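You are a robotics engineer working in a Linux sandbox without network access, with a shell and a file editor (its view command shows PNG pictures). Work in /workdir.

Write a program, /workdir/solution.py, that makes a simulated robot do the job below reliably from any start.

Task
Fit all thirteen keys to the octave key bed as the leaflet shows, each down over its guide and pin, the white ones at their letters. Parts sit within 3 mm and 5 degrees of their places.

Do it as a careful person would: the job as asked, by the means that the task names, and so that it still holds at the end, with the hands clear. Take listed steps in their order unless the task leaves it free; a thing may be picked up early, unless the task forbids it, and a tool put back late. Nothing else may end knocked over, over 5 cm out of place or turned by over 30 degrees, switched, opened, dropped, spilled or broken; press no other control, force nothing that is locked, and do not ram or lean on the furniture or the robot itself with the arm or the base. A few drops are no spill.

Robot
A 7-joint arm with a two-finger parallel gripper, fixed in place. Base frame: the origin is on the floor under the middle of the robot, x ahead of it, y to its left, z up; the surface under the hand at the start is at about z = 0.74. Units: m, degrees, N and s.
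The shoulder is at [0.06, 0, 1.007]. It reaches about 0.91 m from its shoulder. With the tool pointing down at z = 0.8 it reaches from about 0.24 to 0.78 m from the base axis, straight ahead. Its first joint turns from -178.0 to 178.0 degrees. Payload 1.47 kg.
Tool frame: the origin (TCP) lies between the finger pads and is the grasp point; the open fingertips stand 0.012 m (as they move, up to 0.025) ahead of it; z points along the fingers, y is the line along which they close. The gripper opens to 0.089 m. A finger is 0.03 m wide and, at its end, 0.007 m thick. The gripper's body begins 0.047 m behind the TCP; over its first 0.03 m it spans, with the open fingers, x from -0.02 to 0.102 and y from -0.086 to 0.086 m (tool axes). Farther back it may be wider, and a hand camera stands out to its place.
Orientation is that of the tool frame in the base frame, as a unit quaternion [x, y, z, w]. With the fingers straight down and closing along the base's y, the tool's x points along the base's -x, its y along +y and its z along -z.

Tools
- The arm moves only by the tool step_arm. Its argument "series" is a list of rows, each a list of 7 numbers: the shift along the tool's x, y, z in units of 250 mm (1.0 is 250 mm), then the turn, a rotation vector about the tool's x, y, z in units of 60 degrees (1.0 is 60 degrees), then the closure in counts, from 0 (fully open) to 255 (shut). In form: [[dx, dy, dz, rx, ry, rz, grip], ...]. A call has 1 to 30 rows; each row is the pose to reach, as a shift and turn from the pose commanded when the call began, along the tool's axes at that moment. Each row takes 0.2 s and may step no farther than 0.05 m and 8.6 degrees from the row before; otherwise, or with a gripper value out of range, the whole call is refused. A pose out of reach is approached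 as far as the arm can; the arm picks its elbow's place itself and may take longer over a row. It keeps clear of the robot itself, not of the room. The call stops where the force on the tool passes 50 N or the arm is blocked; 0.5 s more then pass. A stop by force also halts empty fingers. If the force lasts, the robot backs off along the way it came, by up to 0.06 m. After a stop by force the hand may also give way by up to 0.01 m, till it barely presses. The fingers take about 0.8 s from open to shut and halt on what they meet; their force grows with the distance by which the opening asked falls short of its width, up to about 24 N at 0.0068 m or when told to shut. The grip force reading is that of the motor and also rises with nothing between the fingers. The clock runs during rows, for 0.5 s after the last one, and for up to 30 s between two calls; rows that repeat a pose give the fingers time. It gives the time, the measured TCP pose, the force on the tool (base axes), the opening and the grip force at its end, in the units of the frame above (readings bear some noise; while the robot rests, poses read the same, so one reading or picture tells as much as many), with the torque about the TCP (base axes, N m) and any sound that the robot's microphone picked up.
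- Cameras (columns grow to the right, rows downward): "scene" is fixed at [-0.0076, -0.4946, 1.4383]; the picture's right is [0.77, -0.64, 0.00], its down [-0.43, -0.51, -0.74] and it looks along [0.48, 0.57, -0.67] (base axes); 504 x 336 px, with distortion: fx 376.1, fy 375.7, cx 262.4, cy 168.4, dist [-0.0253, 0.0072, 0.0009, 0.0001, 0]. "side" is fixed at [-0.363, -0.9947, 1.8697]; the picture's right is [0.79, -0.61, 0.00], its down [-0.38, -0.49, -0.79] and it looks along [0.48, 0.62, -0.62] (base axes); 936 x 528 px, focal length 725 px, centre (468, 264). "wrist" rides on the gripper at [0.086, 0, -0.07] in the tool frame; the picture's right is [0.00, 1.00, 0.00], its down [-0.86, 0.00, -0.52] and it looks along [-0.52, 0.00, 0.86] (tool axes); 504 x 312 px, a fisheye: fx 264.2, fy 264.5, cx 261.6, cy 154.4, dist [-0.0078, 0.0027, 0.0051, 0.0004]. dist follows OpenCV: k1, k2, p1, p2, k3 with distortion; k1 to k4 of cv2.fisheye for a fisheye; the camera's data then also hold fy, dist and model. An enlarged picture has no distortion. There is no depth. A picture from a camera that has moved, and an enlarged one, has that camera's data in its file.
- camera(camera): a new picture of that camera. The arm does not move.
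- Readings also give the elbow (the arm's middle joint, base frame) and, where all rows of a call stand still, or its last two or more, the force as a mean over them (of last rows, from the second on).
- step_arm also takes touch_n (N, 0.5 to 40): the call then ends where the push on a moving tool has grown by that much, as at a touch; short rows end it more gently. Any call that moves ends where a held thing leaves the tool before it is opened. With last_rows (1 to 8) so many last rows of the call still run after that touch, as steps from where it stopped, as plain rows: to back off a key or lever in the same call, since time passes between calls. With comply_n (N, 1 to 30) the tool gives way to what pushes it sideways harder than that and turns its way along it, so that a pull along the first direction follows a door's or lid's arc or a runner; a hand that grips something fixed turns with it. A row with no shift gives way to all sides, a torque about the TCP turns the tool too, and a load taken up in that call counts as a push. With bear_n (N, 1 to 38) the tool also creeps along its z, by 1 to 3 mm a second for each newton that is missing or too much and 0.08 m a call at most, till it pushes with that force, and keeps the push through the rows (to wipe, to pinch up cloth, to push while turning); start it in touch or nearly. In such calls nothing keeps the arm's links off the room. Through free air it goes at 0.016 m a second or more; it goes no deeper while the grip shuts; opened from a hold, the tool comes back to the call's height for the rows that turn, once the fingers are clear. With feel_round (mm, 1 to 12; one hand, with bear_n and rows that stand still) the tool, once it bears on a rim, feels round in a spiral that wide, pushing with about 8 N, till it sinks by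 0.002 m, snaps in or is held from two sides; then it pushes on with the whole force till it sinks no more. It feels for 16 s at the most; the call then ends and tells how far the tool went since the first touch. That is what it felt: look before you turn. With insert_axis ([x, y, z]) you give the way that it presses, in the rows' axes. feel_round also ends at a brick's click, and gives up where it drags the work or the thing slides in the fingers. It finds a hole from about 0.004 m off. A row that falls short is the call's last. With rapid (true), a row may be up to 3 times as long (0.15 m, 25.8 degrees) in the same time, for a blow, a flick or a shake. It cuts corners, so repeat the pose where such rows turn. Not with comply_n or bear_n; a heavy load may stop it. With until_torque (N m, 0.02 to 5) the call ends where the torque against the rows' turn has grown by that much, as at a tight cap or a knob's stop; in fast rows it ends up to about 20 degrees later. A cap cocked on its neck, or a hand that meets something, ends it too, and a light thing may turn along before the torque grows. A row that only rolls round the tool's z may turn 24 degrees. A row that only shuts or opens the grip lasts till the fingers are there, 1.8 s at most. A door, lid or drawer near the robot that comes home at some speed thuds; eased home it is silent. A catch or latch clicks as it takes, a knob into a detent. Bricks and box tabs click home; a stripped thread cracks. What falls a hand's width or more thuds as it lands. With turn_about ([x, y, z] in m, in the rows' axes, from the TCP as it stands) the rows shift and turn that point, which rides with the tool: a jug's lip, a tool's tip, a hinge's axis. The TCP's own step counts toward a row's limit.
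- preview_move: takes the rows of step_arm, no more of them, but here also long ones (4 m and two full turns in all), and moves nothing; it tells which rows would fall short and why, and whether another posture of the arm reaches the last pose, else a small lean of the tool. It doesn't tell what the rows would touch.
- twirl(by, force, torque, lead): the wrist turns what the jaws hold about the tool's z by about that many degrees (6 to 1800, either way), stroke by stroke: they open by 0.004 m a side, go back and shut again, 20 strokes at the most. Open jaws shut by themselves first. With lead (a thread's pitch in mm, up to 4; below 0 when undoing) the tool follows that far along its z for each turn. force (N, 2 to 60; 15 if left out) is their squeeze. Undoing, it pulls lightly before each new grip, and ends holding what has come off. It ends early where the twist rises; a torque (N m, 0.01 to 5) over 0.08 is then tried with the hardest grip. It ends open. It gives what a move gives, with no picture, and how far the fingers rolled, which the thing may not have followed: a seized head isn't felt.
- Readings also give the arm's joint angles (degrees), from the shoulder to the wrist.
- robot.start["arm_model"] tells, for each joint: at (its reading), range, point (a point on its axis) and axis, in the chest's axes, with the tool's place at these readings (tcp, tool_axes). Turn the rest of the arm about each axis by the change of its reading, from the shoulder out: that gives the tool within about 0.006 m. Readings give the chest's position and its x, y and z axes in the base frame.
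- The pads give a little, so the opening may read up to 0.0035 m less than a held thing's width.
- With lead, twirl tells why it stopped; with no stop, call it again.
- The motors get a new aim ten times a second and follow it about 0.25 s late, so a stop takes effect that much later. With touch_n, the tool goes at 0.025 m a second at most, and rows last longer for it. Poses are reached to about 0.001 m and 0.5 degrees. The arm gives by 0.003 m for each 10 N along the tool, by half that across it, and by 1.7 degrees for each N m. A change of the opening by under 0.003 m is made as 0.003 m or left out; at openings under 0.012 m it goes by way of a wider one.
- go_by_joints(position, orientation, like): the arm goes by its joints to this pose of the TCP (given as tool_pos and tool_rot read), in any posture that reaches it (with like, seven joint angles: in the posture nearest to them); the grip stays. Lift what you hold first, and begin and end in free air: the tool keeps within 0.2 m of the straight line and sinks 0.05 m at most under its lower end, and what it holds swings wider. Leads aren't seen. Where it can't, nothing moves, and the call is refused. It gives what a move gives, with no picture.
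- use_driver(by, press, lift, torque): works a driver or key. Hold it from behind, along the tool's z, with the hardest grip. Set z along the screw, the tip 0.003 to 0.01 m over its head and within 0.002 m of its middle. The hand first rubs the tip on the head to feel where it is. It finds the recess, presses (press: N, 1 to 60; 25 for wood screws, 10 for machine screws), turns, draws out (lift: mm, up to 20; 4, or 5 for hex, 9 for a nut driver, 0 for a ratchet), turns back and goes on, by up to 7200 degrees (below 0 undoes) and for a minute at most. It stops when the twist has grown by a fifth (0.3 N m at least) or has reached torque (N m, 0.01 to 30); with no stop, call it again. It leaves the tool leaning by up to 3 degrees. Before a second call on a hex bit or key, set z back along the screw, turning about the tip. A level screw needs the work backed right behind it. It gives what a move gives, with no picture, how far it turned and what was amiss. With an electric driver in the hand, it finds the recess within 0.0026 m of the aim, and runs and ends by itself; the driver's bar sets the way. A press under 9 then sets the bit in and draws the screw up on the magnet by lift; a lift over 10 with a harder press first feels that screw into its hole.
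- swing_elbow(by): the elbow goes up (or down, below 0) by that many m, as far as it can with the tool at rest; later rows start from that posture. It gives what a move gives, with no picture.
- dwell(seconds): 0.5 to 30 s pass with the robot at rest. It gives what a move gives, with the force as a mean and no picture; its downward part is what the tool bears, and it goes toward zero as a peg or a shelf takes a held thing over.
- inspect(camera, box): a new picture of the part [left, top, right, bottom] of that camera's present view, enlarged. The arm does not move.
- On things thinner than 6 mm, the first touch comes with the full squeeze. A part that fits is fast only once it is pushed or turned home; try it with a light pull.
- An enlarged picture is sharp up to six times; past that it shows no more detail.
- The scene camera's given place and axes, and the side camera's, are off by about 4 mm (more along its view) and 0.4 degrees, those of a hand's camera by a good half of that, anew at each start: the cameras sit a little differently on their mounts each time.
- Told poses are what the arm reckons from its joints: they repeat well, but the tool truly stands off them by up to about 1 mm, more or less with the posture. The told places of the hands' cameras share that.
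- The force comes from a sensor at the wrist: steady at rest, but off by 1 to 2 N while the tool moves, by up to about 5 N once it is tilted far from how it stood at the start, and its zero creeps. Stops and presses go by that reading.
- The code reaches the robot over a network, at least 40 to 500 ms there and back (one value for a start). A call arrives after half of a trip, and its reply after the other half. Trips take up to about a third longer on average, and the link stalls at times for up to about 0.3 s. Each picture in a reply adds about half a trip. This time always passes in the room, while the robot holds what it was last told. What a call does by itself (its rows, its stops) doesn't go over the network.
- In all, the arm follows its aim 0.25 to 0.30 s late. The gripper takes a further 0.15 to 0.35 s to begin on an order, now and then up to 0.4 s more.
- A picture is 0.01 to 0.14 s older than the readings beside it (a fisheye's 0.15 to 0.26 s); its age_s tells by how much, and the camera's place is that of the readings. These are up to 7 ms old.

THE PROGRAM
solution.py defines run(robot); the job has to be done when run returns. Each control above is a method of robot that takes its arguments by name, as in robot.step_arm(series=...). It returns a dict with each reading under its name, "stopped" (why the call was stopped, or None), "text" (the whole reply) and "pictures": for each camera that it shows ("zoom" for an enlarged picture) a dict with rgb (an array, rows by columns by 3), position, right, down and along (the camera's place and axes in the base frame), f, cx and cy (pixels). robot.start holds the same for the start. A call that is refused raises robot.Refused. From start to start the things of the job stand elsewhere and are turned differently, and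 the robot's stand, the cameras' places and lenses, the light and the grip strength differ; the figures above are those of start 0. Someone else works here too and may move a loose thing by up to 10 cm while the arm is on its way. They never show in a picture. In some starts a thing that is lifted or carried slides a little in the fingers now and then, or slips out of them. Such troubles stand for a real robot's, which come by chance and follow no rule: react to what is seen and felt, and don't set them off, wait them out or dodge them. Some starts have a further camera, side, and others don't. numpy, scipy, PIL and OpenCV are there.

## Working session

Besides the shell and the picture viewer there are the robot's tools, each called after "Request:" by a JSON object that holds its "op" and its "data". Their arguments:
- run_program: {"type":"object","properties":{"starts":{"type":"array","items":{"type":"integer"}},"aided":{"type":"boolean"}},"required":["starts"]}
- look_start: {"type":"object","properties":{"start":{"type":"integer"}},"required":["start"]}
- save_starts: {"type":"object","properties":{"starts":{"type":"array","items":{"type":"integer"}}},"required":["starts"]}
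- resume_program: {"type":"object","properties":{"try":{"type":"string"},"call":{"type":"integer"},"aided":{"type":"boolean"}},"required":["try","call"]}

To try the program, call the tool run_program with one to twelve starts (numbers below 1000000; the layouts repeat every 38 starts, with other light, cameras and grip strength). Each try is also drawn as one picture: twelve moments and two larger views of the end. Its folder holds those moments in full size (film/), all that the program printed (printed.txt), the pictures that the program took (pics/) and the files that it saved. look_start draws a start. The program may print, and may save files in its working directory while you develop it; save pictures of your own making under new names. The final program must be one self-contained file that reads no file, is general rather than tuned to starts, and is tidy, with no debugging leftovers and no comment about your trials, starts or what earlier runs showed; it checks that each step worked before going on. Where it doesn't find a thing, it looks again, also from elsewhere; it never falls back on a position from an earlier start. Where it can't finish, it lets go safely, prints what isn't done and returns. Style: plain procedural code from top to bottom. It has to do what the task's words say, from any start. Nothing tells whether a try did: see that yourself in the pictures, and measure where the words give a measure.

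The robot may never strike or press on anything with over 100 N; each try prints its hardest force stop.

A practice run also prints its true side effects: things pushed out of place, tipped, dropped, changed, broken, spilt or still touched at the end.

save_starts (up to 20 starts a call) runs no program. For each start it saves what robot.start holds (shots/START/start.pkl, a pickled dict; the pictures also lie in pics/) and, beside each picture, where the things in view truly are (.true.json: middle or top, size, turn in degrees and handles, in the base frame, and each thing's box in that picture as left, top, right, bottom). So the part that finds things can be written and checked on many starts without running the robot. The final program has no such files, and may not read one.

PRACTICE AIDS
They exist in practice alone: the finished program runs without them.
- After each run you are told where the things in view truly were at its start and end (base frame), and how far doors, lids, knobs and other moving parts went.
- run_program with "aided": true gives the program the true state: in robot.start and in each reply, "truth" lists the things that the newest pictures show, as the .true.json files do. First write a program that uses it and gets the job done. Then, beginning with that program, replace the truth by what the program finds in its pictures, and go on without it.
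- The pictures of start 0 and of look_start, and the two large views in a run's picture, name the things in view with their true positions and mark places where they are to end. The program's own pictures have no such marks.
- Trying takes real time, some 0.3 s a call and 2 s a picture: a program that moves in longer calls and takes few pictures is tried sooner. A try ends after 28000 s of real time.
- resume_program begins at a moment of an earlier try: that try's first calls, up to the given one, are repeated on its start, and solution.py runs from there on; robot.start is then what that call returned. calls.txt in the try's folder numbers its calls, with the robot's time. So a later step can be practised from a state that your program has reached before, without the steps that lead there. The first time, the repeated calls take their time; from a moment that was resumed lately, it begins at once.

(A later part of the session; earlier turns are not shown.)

View /workdir/tmp/scene_0.png

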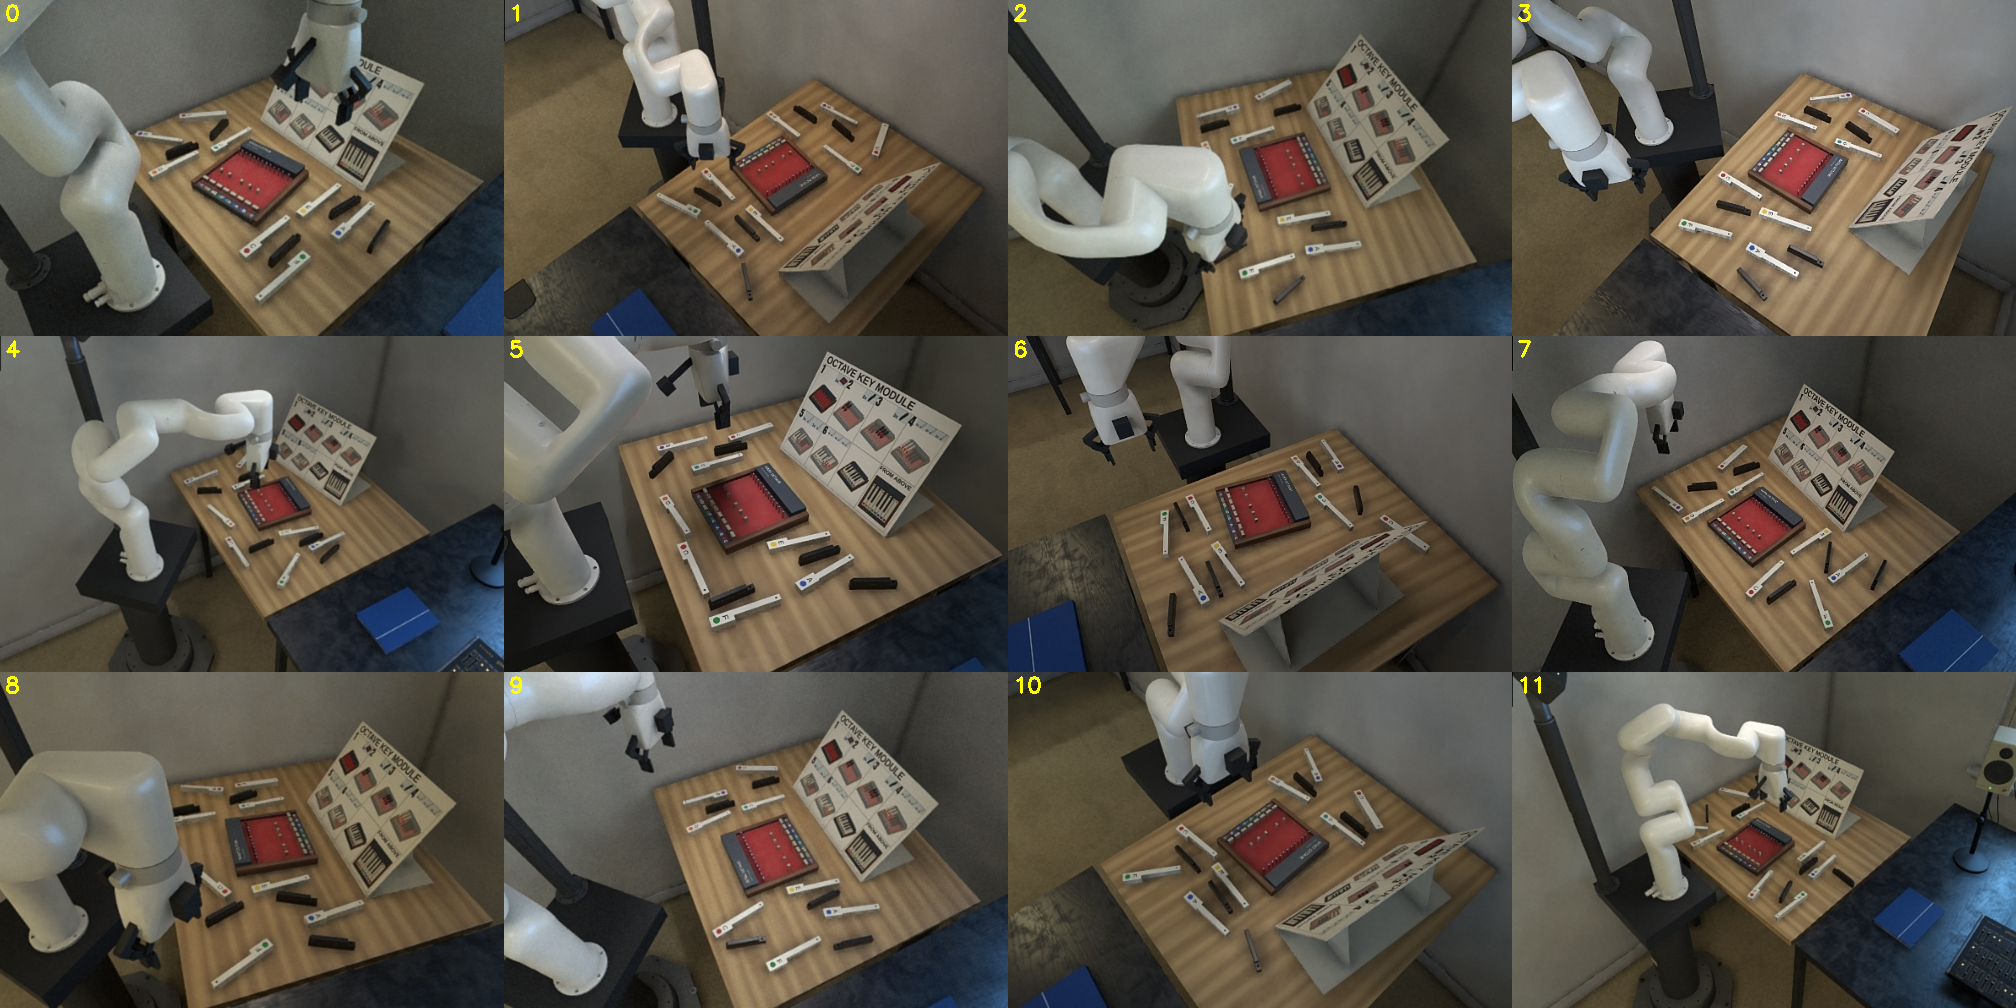

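View /workdir/tmp/scene_12.png

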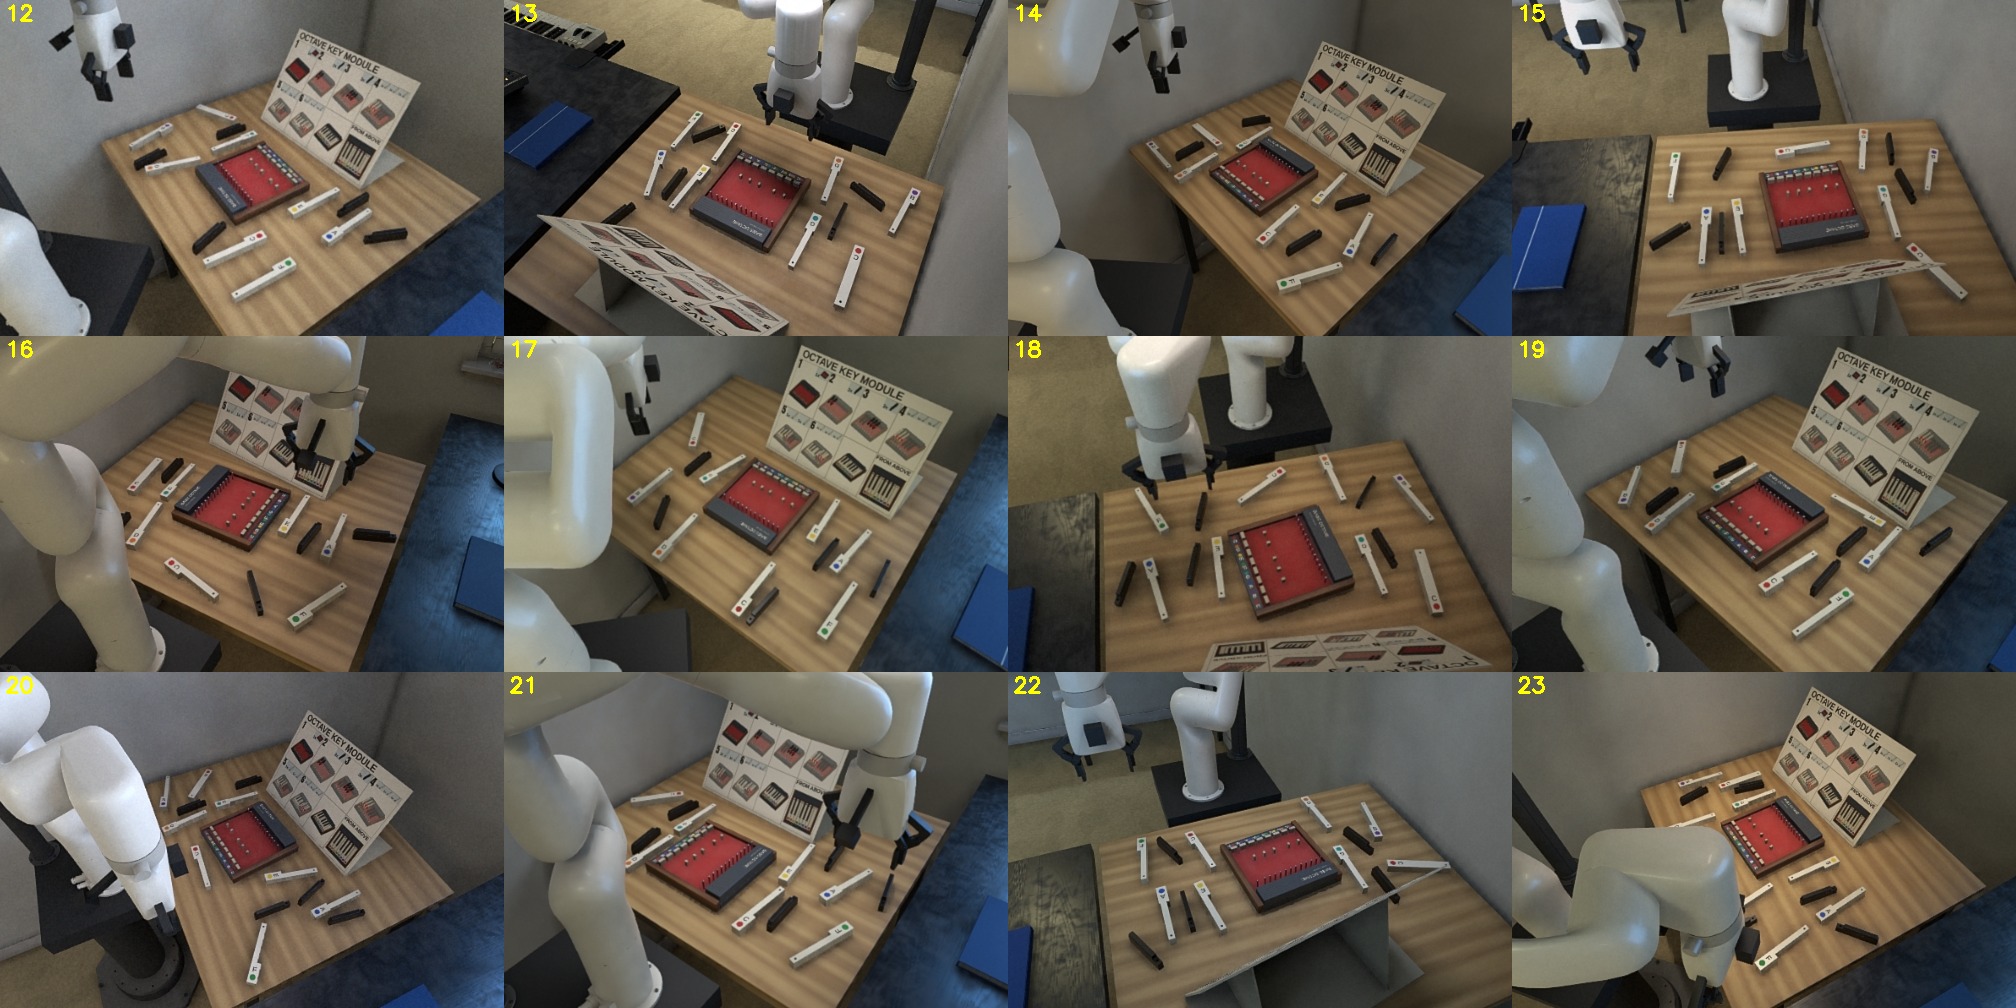

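View /workdir/tmp/scene_24.png

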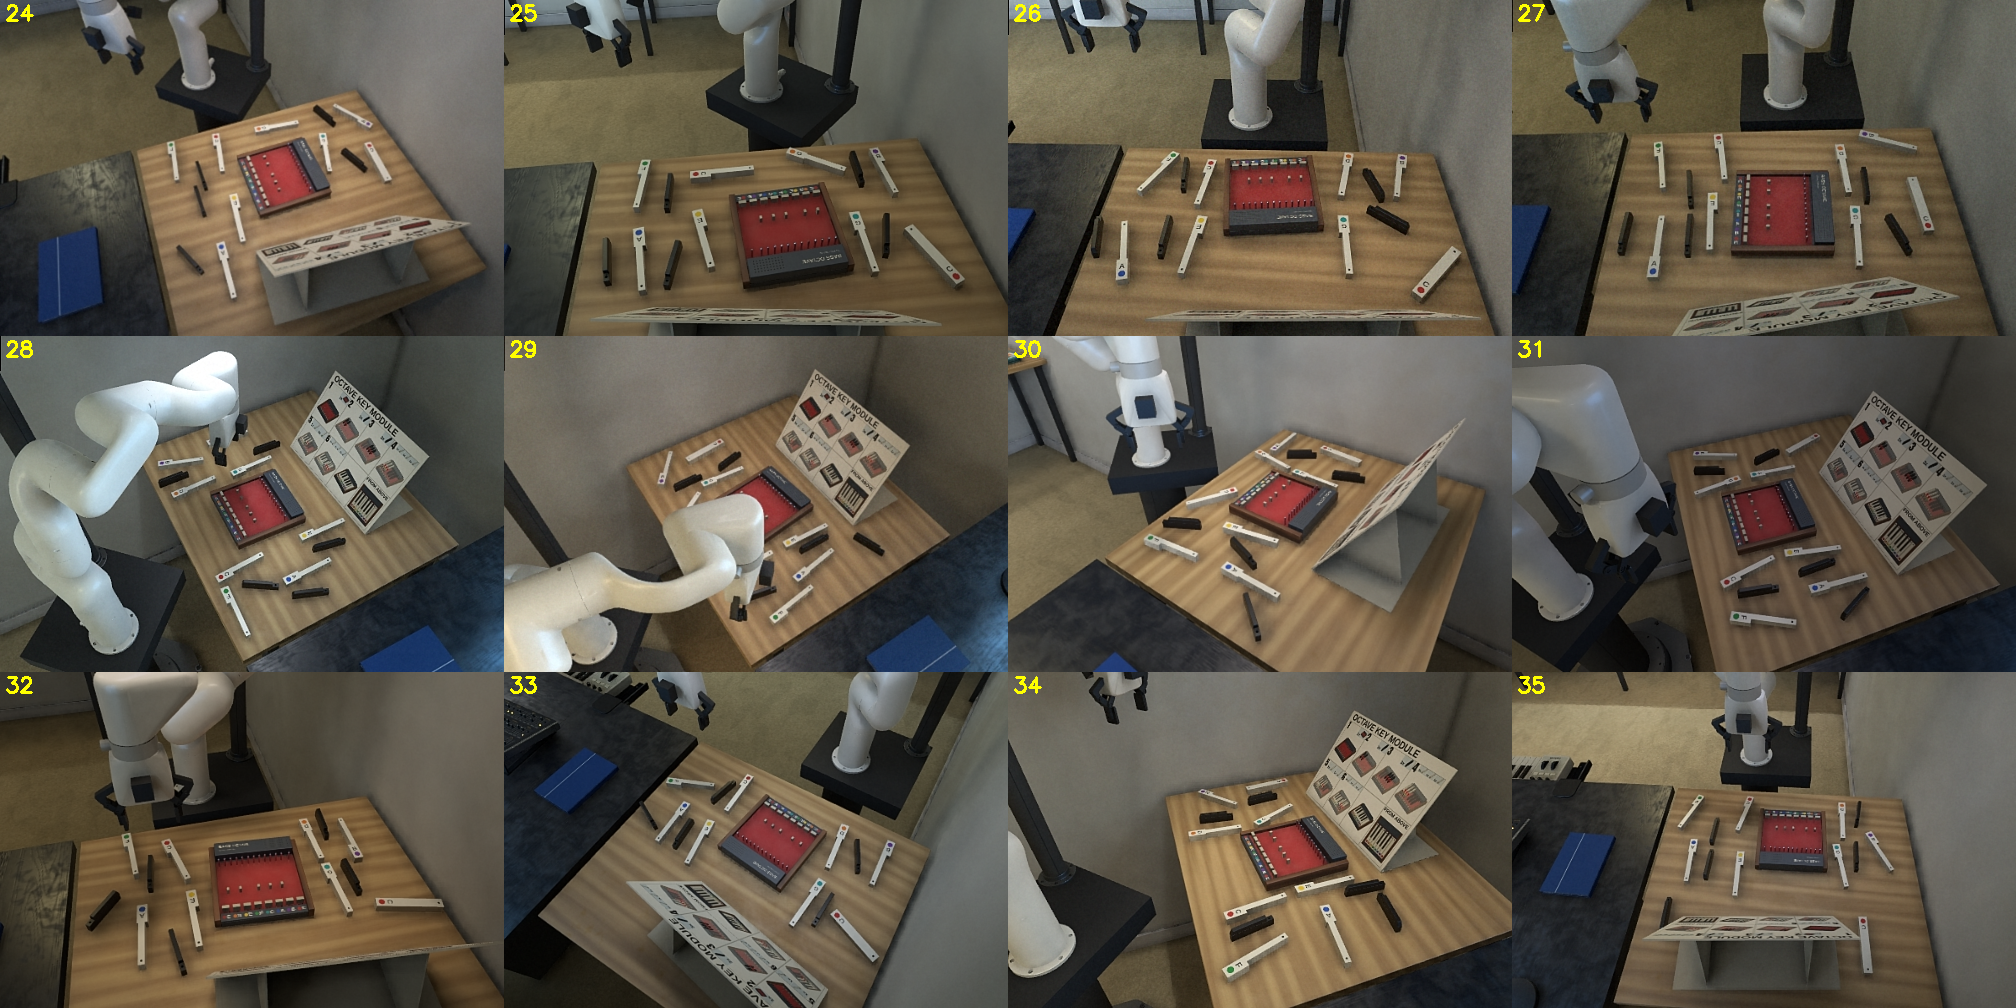

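```bash
cd /workdir; cat > solution.py <<'E'
import numpy as np, cv2, pickle
from scipy.spatial.transform import Rotation as Rot
S={}
def down(yaw):
    c,s=np.cos(np.radians(yaw)),np.sin(np.radians(yaw))
    return np.array([[-c,-s,0],[-s,c,0],[0,0,-1.]]).T
def move(robot,p,R,grip=0,**kw):
    r=S['r']; p0=np.array(r['tool_pos']); R0=Rot.from_quat(r['tool_rot']).as_matrix()
    d=R0.T@(np.array(p)-p0); w=Rot.from_matrix(R0.T@R).as_rotvec(degrees=True)
    n=int(max(np.linalg.norm(d)/0.04,np.linalg.norm(w)/8,1))+1
    rows=[list(d*k/n/0.25)+list(w*k/n/60)+[grip] for k in range(1,n+1)]
    rows+= [rows[-1]]
    r=robot.step_arm(series=[[float(x) for x in q] for q in rows],**kw); S['r']=r
    print(r['text']); print(list(r['pictures'].keys()))
    return r
def run(robot):
    S['r']=robot.start
    print(robot.start['truth'])
    r=robot.inspect(camera='scene',box=[270,10,470,210]); print(r['text']); print({k:{a:(b if a!='rgb' else b.shape) for a,b in v.items()} for k,v in r['pictures'].items()})
    R=down(0)@Rot.from_euler('y',-30,degrees=True).as_matrix()
    move(robot,[0.6,0.014,0.93],R)
    for box in ([100,0,400,200],[130,20,260,110],[250,20,380,110],[130,100,260,190],[250,100,380,190]):
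        r=robot.inspect(camera='wrist',box=box); print(r['text']); print({k:{a:(b if a!='rgb' else b.shape) for a,b in v.items()} for k,v in r['pictures'].items()})
    move(robot,[0.45,0.022,0.92],down(0))
    for box in ([130,0,390,260],[180,20,340,120],[180,100,340,200]):
        r=robot.inspect(camera='wrist',box=box); print(r['text'])
    move(robot,[0.52,0.022,0.92],down(0))
    r=robot.camera(camera='wrist'); print(r['text'])
    move(robot,[0.52,-0.2,0.88],down(0))
    for box in ([130,0,390,260],[180,20,340,120],[180,100,340,200]):
        r=robot.inspect(camera='wrist',box=box); print(r['text'])
E
```

```text
(no output)
```

Request:
{"op": "run_program", "data": {"starts": [5], "aided": true}}

```text
start 5: the program ran to its end; ended at 14 s after 17 calls; force stops 0; side effects: none; picture: runs/004_start5/film.png
truly, at the start (base frame, m): octave key bed middle [0.498, 0.022, 0.762], turned -88.0 degrees; low c note key middle [0.308, -0.1, 0.75], turned 180.0 degrees; d note key middle [0.322, 0.071, 0.75], turned -173.0 degrees; e note key middle [0.557, -0.132, 0.75], turned -100.0 degrees; f note key middle [0.371, -0.246, 0.75], turned -95.0 degrees; g note key middle [0.491, 0.213, 0.75], turned -91.0 degrees; a note key middle [0.565, -0.236, 0.75], turned -83.0 degrees; b note key middle [0.428, 0.342, 0.75], turned -92.0 degrees; high c note key middle [0.637, 0.305, 0.75], turned -86.0 degrees; sharp key middle [0.549, 0.26, 0.755], turned -95.0 degrees; sharp key middle [0.345, 0.277, 0.755], turned 127.0 degrees; sharp key middle [0.578, -0.189, 0.755], turned -95.0 degrees; sharp key middle [0.64, -0.306, 0.755], turned -116.0 degrees; sharp key middle [0.359, -0.201, 0.755], turned -90.0 degrees; key module leaflet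 middle [0.812, 0.014, 0.873], turned -81.0 degrees
truly, at the end (base frame, m): octave key bed middle [0.498, 0.022, 0.762], turned -88.0 degrees; low c note key middle [0.308, -0.1, 0.75], turned 180.0 degrees; d note key middle [0.322, 0.071, 0.75], turned -173.0 degrees; e note key middle [0.557, -0.132, 0.75], turned -100.0 degrees; f note key middle [0.371, -0.246, 0.75], turned -95.0 degrees; g note key middle [0.491, 0.213, 0.75], turned -91.0 degrees; a note key middle [0.565, -0.236, 0.75], turned -83.0 degrees; b note key middle [0.428, 0.342, 0.75], turned -92.0 degrees; high c note key middle [0.637, 0.305, 0.75], turned -86.0 degrees; sharp key middle [0.549, 0.26, 0.755], turned -95.0 degrees; sharp key middle [0.345, 0.277, 0.755], turned 127.0 degrees; sharp key middle [0.578, -0.189, 0.755], turned -95.0 degrees; sharp key middle [0.64, -0.306, 0.755], turned -116.0 degrees; sharp key middle [0.359, -0.201, 0.755], turned -90.0 degrees; key module leaflet middle [0.812, 0.014, 0.873], turned -81.0 degrees; notebook cover middle [0.597, -0.593, 0.767], turned to -0.0 degrees (shut 0.0, open 178.0)
truly, parts that move: notebook cover turns from 0 (shut) to 178 (open) degrees: -0 at the start, -0 to -0 on the way, -0 at the end
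its own
{'zoom': {'position': array([0.4911, 0.0146, 0.9477]), 'right': array([0.0051, 1.    , 0.0027]), 'down': array([ 0.482 , -0.0047,  0.8761]), 'along': array([ 0.8761, -0.0031, -0.482 ]), 'f': 865.5, 'cx': 41.5, 'cy': 587.2, 'age_s': 0.243, 'rgb': (504, 504, 3)}}
3.48 times; it has an f, cx and cy of its own
{'zoom': {'position': array([0.4911, 0.0146, 0.9477]), 'right': array([0.0051, 1.    , 0.0028]), 'down': array([ 0.482 , -0.0048,  0.8761]), 'along': array([ 0.8761, -0.0031, -0.482 ]), 'f': 919.8, 'cx': 509.2, 'cy': 288.9, 'age_s': 0.234, 'rgb': (504, 504, 3)}}
3.57 times; it has an f, cx and cy of its own
{'zoom': {'position': array([0.4911, 0.0146, 0.9477]), 'right': array([0.0051, 1.    , 0.0028]), 'down': array([ 0.482 , -0.0048,  0.8761]), 'along': array([ 0.8761, -0.0031, -0.482 ]), 'f': 943.6, 'cx': 42.0, 'cy': 289.1, 'age_s': 0.231, 'rgb': (504, 504, 3)}}
t: 6.5
tool_pos: [0.4495, 0.0226, 0.9199]
tool_rot: [-0.002, 1.0, -0.001, 0.0]
contact_force: [0.2, 0.4, -0.2]
ft_torque: [-0.03, 0.02, -0.01]
opening: 0.0888
gripper_force: 0.1
joint angles: [85.0, -45.5, -70.6, 134.3, -45.3, 71.4, -140.7]
elbow: [0.0918, -0.2, 1.225]
joints allow a turn about the tool's z of: [350.0, -40.0]
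chest position: [0.0001, 0.0002, 1.0071]
chest axes: [[1.0, 0.0, -0.0001], [0.0, 1.0, -0.0001], [0.0001, 0.0001, 1.0]]
[]
1.54 times; it has an f, cx and cy of its own
2.77 times; it has an f, cx and cy of its own
3.00 times; it has an f, cx and cy of its own
t: 9.3
tool_pos: [0.5205, 0.0208, 0.9198]
tool_rot: [-0.001, 1.0, -0.002, -0.002]
contact_force: [-0.1, 0.1, 0.0]
ft_torque: [-0.03, -0.01, 0.0]
opening: 0.0888
gripper_force: 0.0
joint angles: [101.8, -42.0, -85.6, 120.0, -44.9, 71.2, -144.2]
elbow: [0.1509, -0.178, 1.227]
joints allow a turn about the tool's z of: [350.0, -40.0]
chest position: [-0.0, 0.0001, 1.0071]
chest axes: [[1.0, 0.0, 0.0], [0.0, 1.0, 0.0], [0.0, 0.0, 1.0]]
[]
taken
t: 12.0
tool_pos: [0.5187, -0.2, 0.8798]
tool_rot: [0.003, 1.0, 0.004, 0.001]
contact_force: [-0.2, 0.0, 0.0]
ft_torque: [0.01, -0.03, 0.0]
opening: 0.0888
gripper_force: 0.1
joint angles: [86.6, -50.6, -94.6, 113.6, -53.7, 71.6, -167.1]
elbow: [0.0988, -0.2322, 1.1898]
joints allow a turn about the tool's z of: [360.0, -10.0]
chest position: [-0.0, 0.0001, 1.0071]
chest axes: [[1.0, -0.0001, 0.0], [0.0001, 1.0, 0.0], [0.0, 0.0, 1.0]]
[]
1.54 times; it has an f, cx and cy of its own
2.77 times; it has an f, cx and cy of its own
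3.00 times; it has an f, cx and cy of its own
```

```bash
cd /workdir; ls runs/004_start5 runs/004_start5/pics; cat runs/004_start5/calls.txt; head -c 5000 runs/004_start5/printed.txt
```

```text
runs/004_start5:
calls.txt
film
film.png
pics
printed.txt
solution.py

runs/004_start5/pics:
000_scene.json
000_scene.png
000_side.json
000_side.png
000_wrist.json
000_wrist.png
001_zoom.json
001_zoom.png
003_zoom.json
003_zoom.png
004_zoom.json
004_zoom.png
005_zoom.json
005_zoom.png
006_zoom.json
006_zoom.png
007_zoom.json
007_zoom.png
010_zoom.json
010_zoom.png
011_zoom.json
011_zoom.png
012_zoom.json
012_zoom.png
014_wrist.json
014_wrist.png
017_zoom.json
017_zoom.png
018_zoom.json
018_zoom.png
019_zoom.json
019_zoom.png
1 0.2 s inspect
2 2.4 s step_arm
3 2.7 s inspect
4 3.2 s inspect
5 3.6 s inspect
6 4.1 s inspect
7 4.5 s inspect
8 6.5 s step_arm
9 6.8 s inspect
10 7.2 s inspect
11 7.8 s inspect
12 9.3 s step_arm
13 9.7 s camera
14 12.0 s step_arm
15 12.4 s inspect
16 12.8 s inspect
17 13.3 s inspect
[{'name': 'octave key bed', 'centre': [0.498, 0.022, 0.762], 'size': [0.219, 0.223, 0.045], 'yaw': -88.0, 'tilt': 0, 'foot_top_z': [0.74, 0.785]}, {'name': 'low c note key', 'centre': [0.308, -0.1, 0.75], 'size': [0.023, 0.15, 0.02], 'yaw': 180.0, 'tilt': 0, 'foot_top_z': [0.74, 0.76]}, {'name': 'd note key', 'centre': [0.322, 0.071, 0.75], 'size': [0.023, 0.15, 0.02], 'yaw': -173.0, 'tilt': 0, 'foot_top_z': [0.74, 0.76]}, {'name': 'e note key', 'centre': [0.557, -0.132, 0.75], 'size': [0.023, 0.15, 0.02], 'yaw': -100.0, 'tilt': 0, 'foot_top_z': [0.74, 0.76]}, {'name': 'f note key', 'centre': [0.371, -0.246, 0.75], 'size': [0.023, 0.15, 0.02], 'yaw': -95.0, 'tilt': 0, 'foot_top_z': [0.74, 0.76]}, {'name': 'g note key', 'centre': [0.491, 0.213, 0.75], 'size': [0.023, 0.15, 0.02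], 'yaw': -91.0, 'tilt': 0, 'foot_top_z': [0.74, 0.76]}, {'name': 'a note key', 'centre': [0.565, -0.236, 0.75], 'size': [0.023, 0.15, 0.02], 'yaw': -83.0, 'tilt': 0, 'foot_top_z': [0.74, 0.76]}, {'name': 'b note key', 'centre': [0.428, 0.342, 0.75], 'size': [0.023, 0.15, 0.02], 'yaw': -92.0, 'tilt': 0, 'foot_top_z': [0.74, 0.76]}, {'name': 'high c note key', 'centre': [0.637, 0.305, 0.75], 'size': [0.023, 0.15, 0.02], 'yaw': -86.0, 'tilt': 0, 'foot_top_z': [0.74, 0.76]}, {'name': 'sharp key', 'centre': [0.549, 0.26, 0.755], 'size': [0.012, 0.101, 0.031], 'yaw': -95.0, 'tilt': 0, 'foot_top_z': [0.74, 0.771]}, {'name': 'sharp key', 'centre': [0.345, 0.277, 0.755], 'size': [0.012, 0.101, 0.031], 'yaw': 127.0, 'tilt': 0, 'foot_top_z': [0.74, 0.771]}, {'name': 'sharp key', 'centre': [0.578, -0.189, 0.755], 'size': [0.012, 0.101, 0.031], 'yaw': -95.0, 'tilt': 0, 'foot_top_z': [0.74, 0.771]}, {'name': 'sharp key', 'centre': [0.64, -0.306, 0.755], 'size': [0.012, 0.101, 0.031], 'yaw': -116.0, 'tilt': 0, 'foot_top_z': [0.74, 0.771]}, {'name': 'sharp key', 'centre': [0.359, -0.201, 0.755], 'size': [0.012, 0.101, 0.031], 'yaw': -90.0, 'tilt': 0, 'foot_top_z': [0.74, 0.771]}, {'name': 'key module leaflet', 'centre': [0.812, 0.014, 0.873], 'size': [0.42, 0.193, 0.265], 'yaw': -81.0, 'tilt': 0, 'foot_top_z': [0.74, 1.005]}]
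1.64 times; it has an f, cx and cy of its own
{'zoom': {'position': array([ 0.2276, -0.6189,  1.4656]), 'right': array([ 0.8953, -0.4455,  0.    ]), 'down': array([-0.3181, -0.6393, -0.7001]), 'along': array([ 0.3119,  0.6267, -0.7141]), 'f': 645.6, 'cx': 73.6, 'cy': 263.1, 'age_s': 0.043, 'rgb': (332, 504, 3)}}
t: 2.4
tool_pos: [0.6003, 0.0142, 0.93]
tool_rot: [0.001, 0.966, 0.001, 0.259]
contact_force: [-0.1, 0.1, -0.1]
ft_torque: [-0.01, -0.01, -0.02]
opening: 0.0888
gripper_force: 0.1
joint angles: [96.0, -40.8, -88.4, 128.5, -73.1, 40.3, -128.8]
elbow: [0.1319, -0.184, 1.2302]
joints allow a turn about the tool's z of: [340.0, -50.0]
chest position: [-0.0, 0.0001, 1.0071]
chest axes: [[1.0, 0.0, 0.0], [0.0, 1.0, 0.0], [0.0, 0.0, 1.0]]
[]
1.28 times; it has an f, cx and cy of its own
{'zoom': {'position': array([0.491 , 0.0146, 0.9477]), 'right': array([0.0049, 1.    , 0.0026]), 'down': array([ 0.4821, -0.0046,  0.8761]), 'along': array([ 0.8761, -0.003 , -0.4821]), 'f': 338.8, 'cx': 277.2, 'cy': 350.2, 'age_s': 0.238, 'rgb': (504, 504, 3)}}
3.18 times; it has an f, cx and cy of its own
{'zoom': {'position': array([0.491 , 0.0146, 0.9476]), 'right': array([0.005 , 1.    , 0.0026]), 'down': array([ 0.482 , -0.0046,  0.8761]), 'along': array([ 0.8761, -0.003 , -0.482 ]), 'f': 839.9, 'cx': 508.8, 'cy': 582.5, 'age_s': 0.246, 'rgb': (504, 504, 3)}}
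3.28 times; it has an f, cx and cy of its own
{'zoom': {'position': array([0.4911, 0.0146, 0.9477]), 'right': array([0.0051, 1.    , 0.0027]), 'down': array([ 0.482 , -0.0047,  0.8761]), 'along': array([ 0.8761, -0.0031, -0.482 ]), 'f': 865.5, 'cx': 41.5, 'cy': 587.2, 'age_s': 0.243, 'rgb': (504, 504, 3)}}
3.48 times; it has an f, cx and cy of its own
{'zoom': {'position': array([0.4911, 0.0146, 0.9477]), 'right': array([0.0051, 1.    , 0.0028]), 'down': array([ 0.482 , -0.0048,  0.8761]), 'along': array([ 0.8761, -0.0031, -0.482 ]), 'f': 919.8, 'cx': 509.2, 'cy': 288.9, 'age_s': 0.234, 'rgb': (504, 504, 3)}}
3.57 times; it has an f, cx and cy of its own
{'zoom': {'position': array([0.4911, 0.0146, 0.9477]), 'right': array([0.0051, 1.    , 0.0028]), 'down': array([ 0.482 , -0.0048,  0.8761]), 'along': array([ 0.8761, -0.0031, -0.482 ]), 'f': 943.6, 'cx': 42.0, 'cy': 289.1, 'age_s': 0.231, 'rgb': (504, 504, 3)}}
t: 6.5
tool_pos: [0.4495, 0.0226, 0.9199]
tool_rot: [-0.002, 1.0, -0.001, 0.0]
contact_force: [0.2, 0.4, -0.2]
ft_torque: [-0.03, 0.02, -0.01]
opening: 0.0888
gripper_force: 0.1
joint angles: [85.0, -45.5, -70.6, 134.3, -45.3, 71.4, -140.7]
elbow: [0.0918, -0.2, 1.225]
joints allow a turn about the tool's z of: [350.0, -40.0]
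chest position: [0.0001, 0.0002, 1.0071]
chest axes: [[1.0, 0.0, -0.0001], [0.0, 1.0, -0.0001], [0.0001, 0.0001, 1.0]]
[]
1.54 times; it has an f, cx and cy of its own
2.77 times; it has an f, cx and cy of its own
3.00 times; it has an f, cx and cy of its 
```

```bash
cd /workdir; cat > mont.py <<'E'
import sys,cv2,numpy as np
def mont(files,out,cols=3,sz=None,label=True):
    ims=[cv2.imread(f) if isinstance(f,str) else f for f in files]
    if sz: ims=[cv2.resize(i,None,fx=sz/max(i.shape[:2]),fy=sz/max(i.shape[:2]),interpolation=cv2.INTER_CUBIC if sz>max(i.shape[:2]) else cv2.INTER_AREA) for i in ims]
    H=max(i.shape[0] for i in ims);W=max(i.shape[1] for i in ims)
    o=[]
    for f,i in zip(files,ims):
        c=np.zeros((H,W,3),np.uint8);c[:i.shape[0],:i.shape[1]]=i
        if label and isinstance(f,str): cv2.putText(c,f.split('/')[-1][:-4],(3,14),0,0.5,(0,255,255),1)
        o.append(c)
    while len(o)%cols:o.append(np.zeros((H,W,3),np.uint8))
    cv2.imwrite(out,np.vstack([np.hstack(o[i:i+cols]) for i in range(0,len(o),cols)]))
if __name__=='__main__':
    mont(sys.argv[4:],sys.argv[1],int(sys.argv[2]),int(sys.argv[3]))
E
P=runs/004_start5/pics; python3 mont.py tmp/m.png 3 600 $P/00[134567]_zoom.png; python3 mont.py tmp/m2.png 3 600 $P/01*.png
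```

```text
(no output)
```

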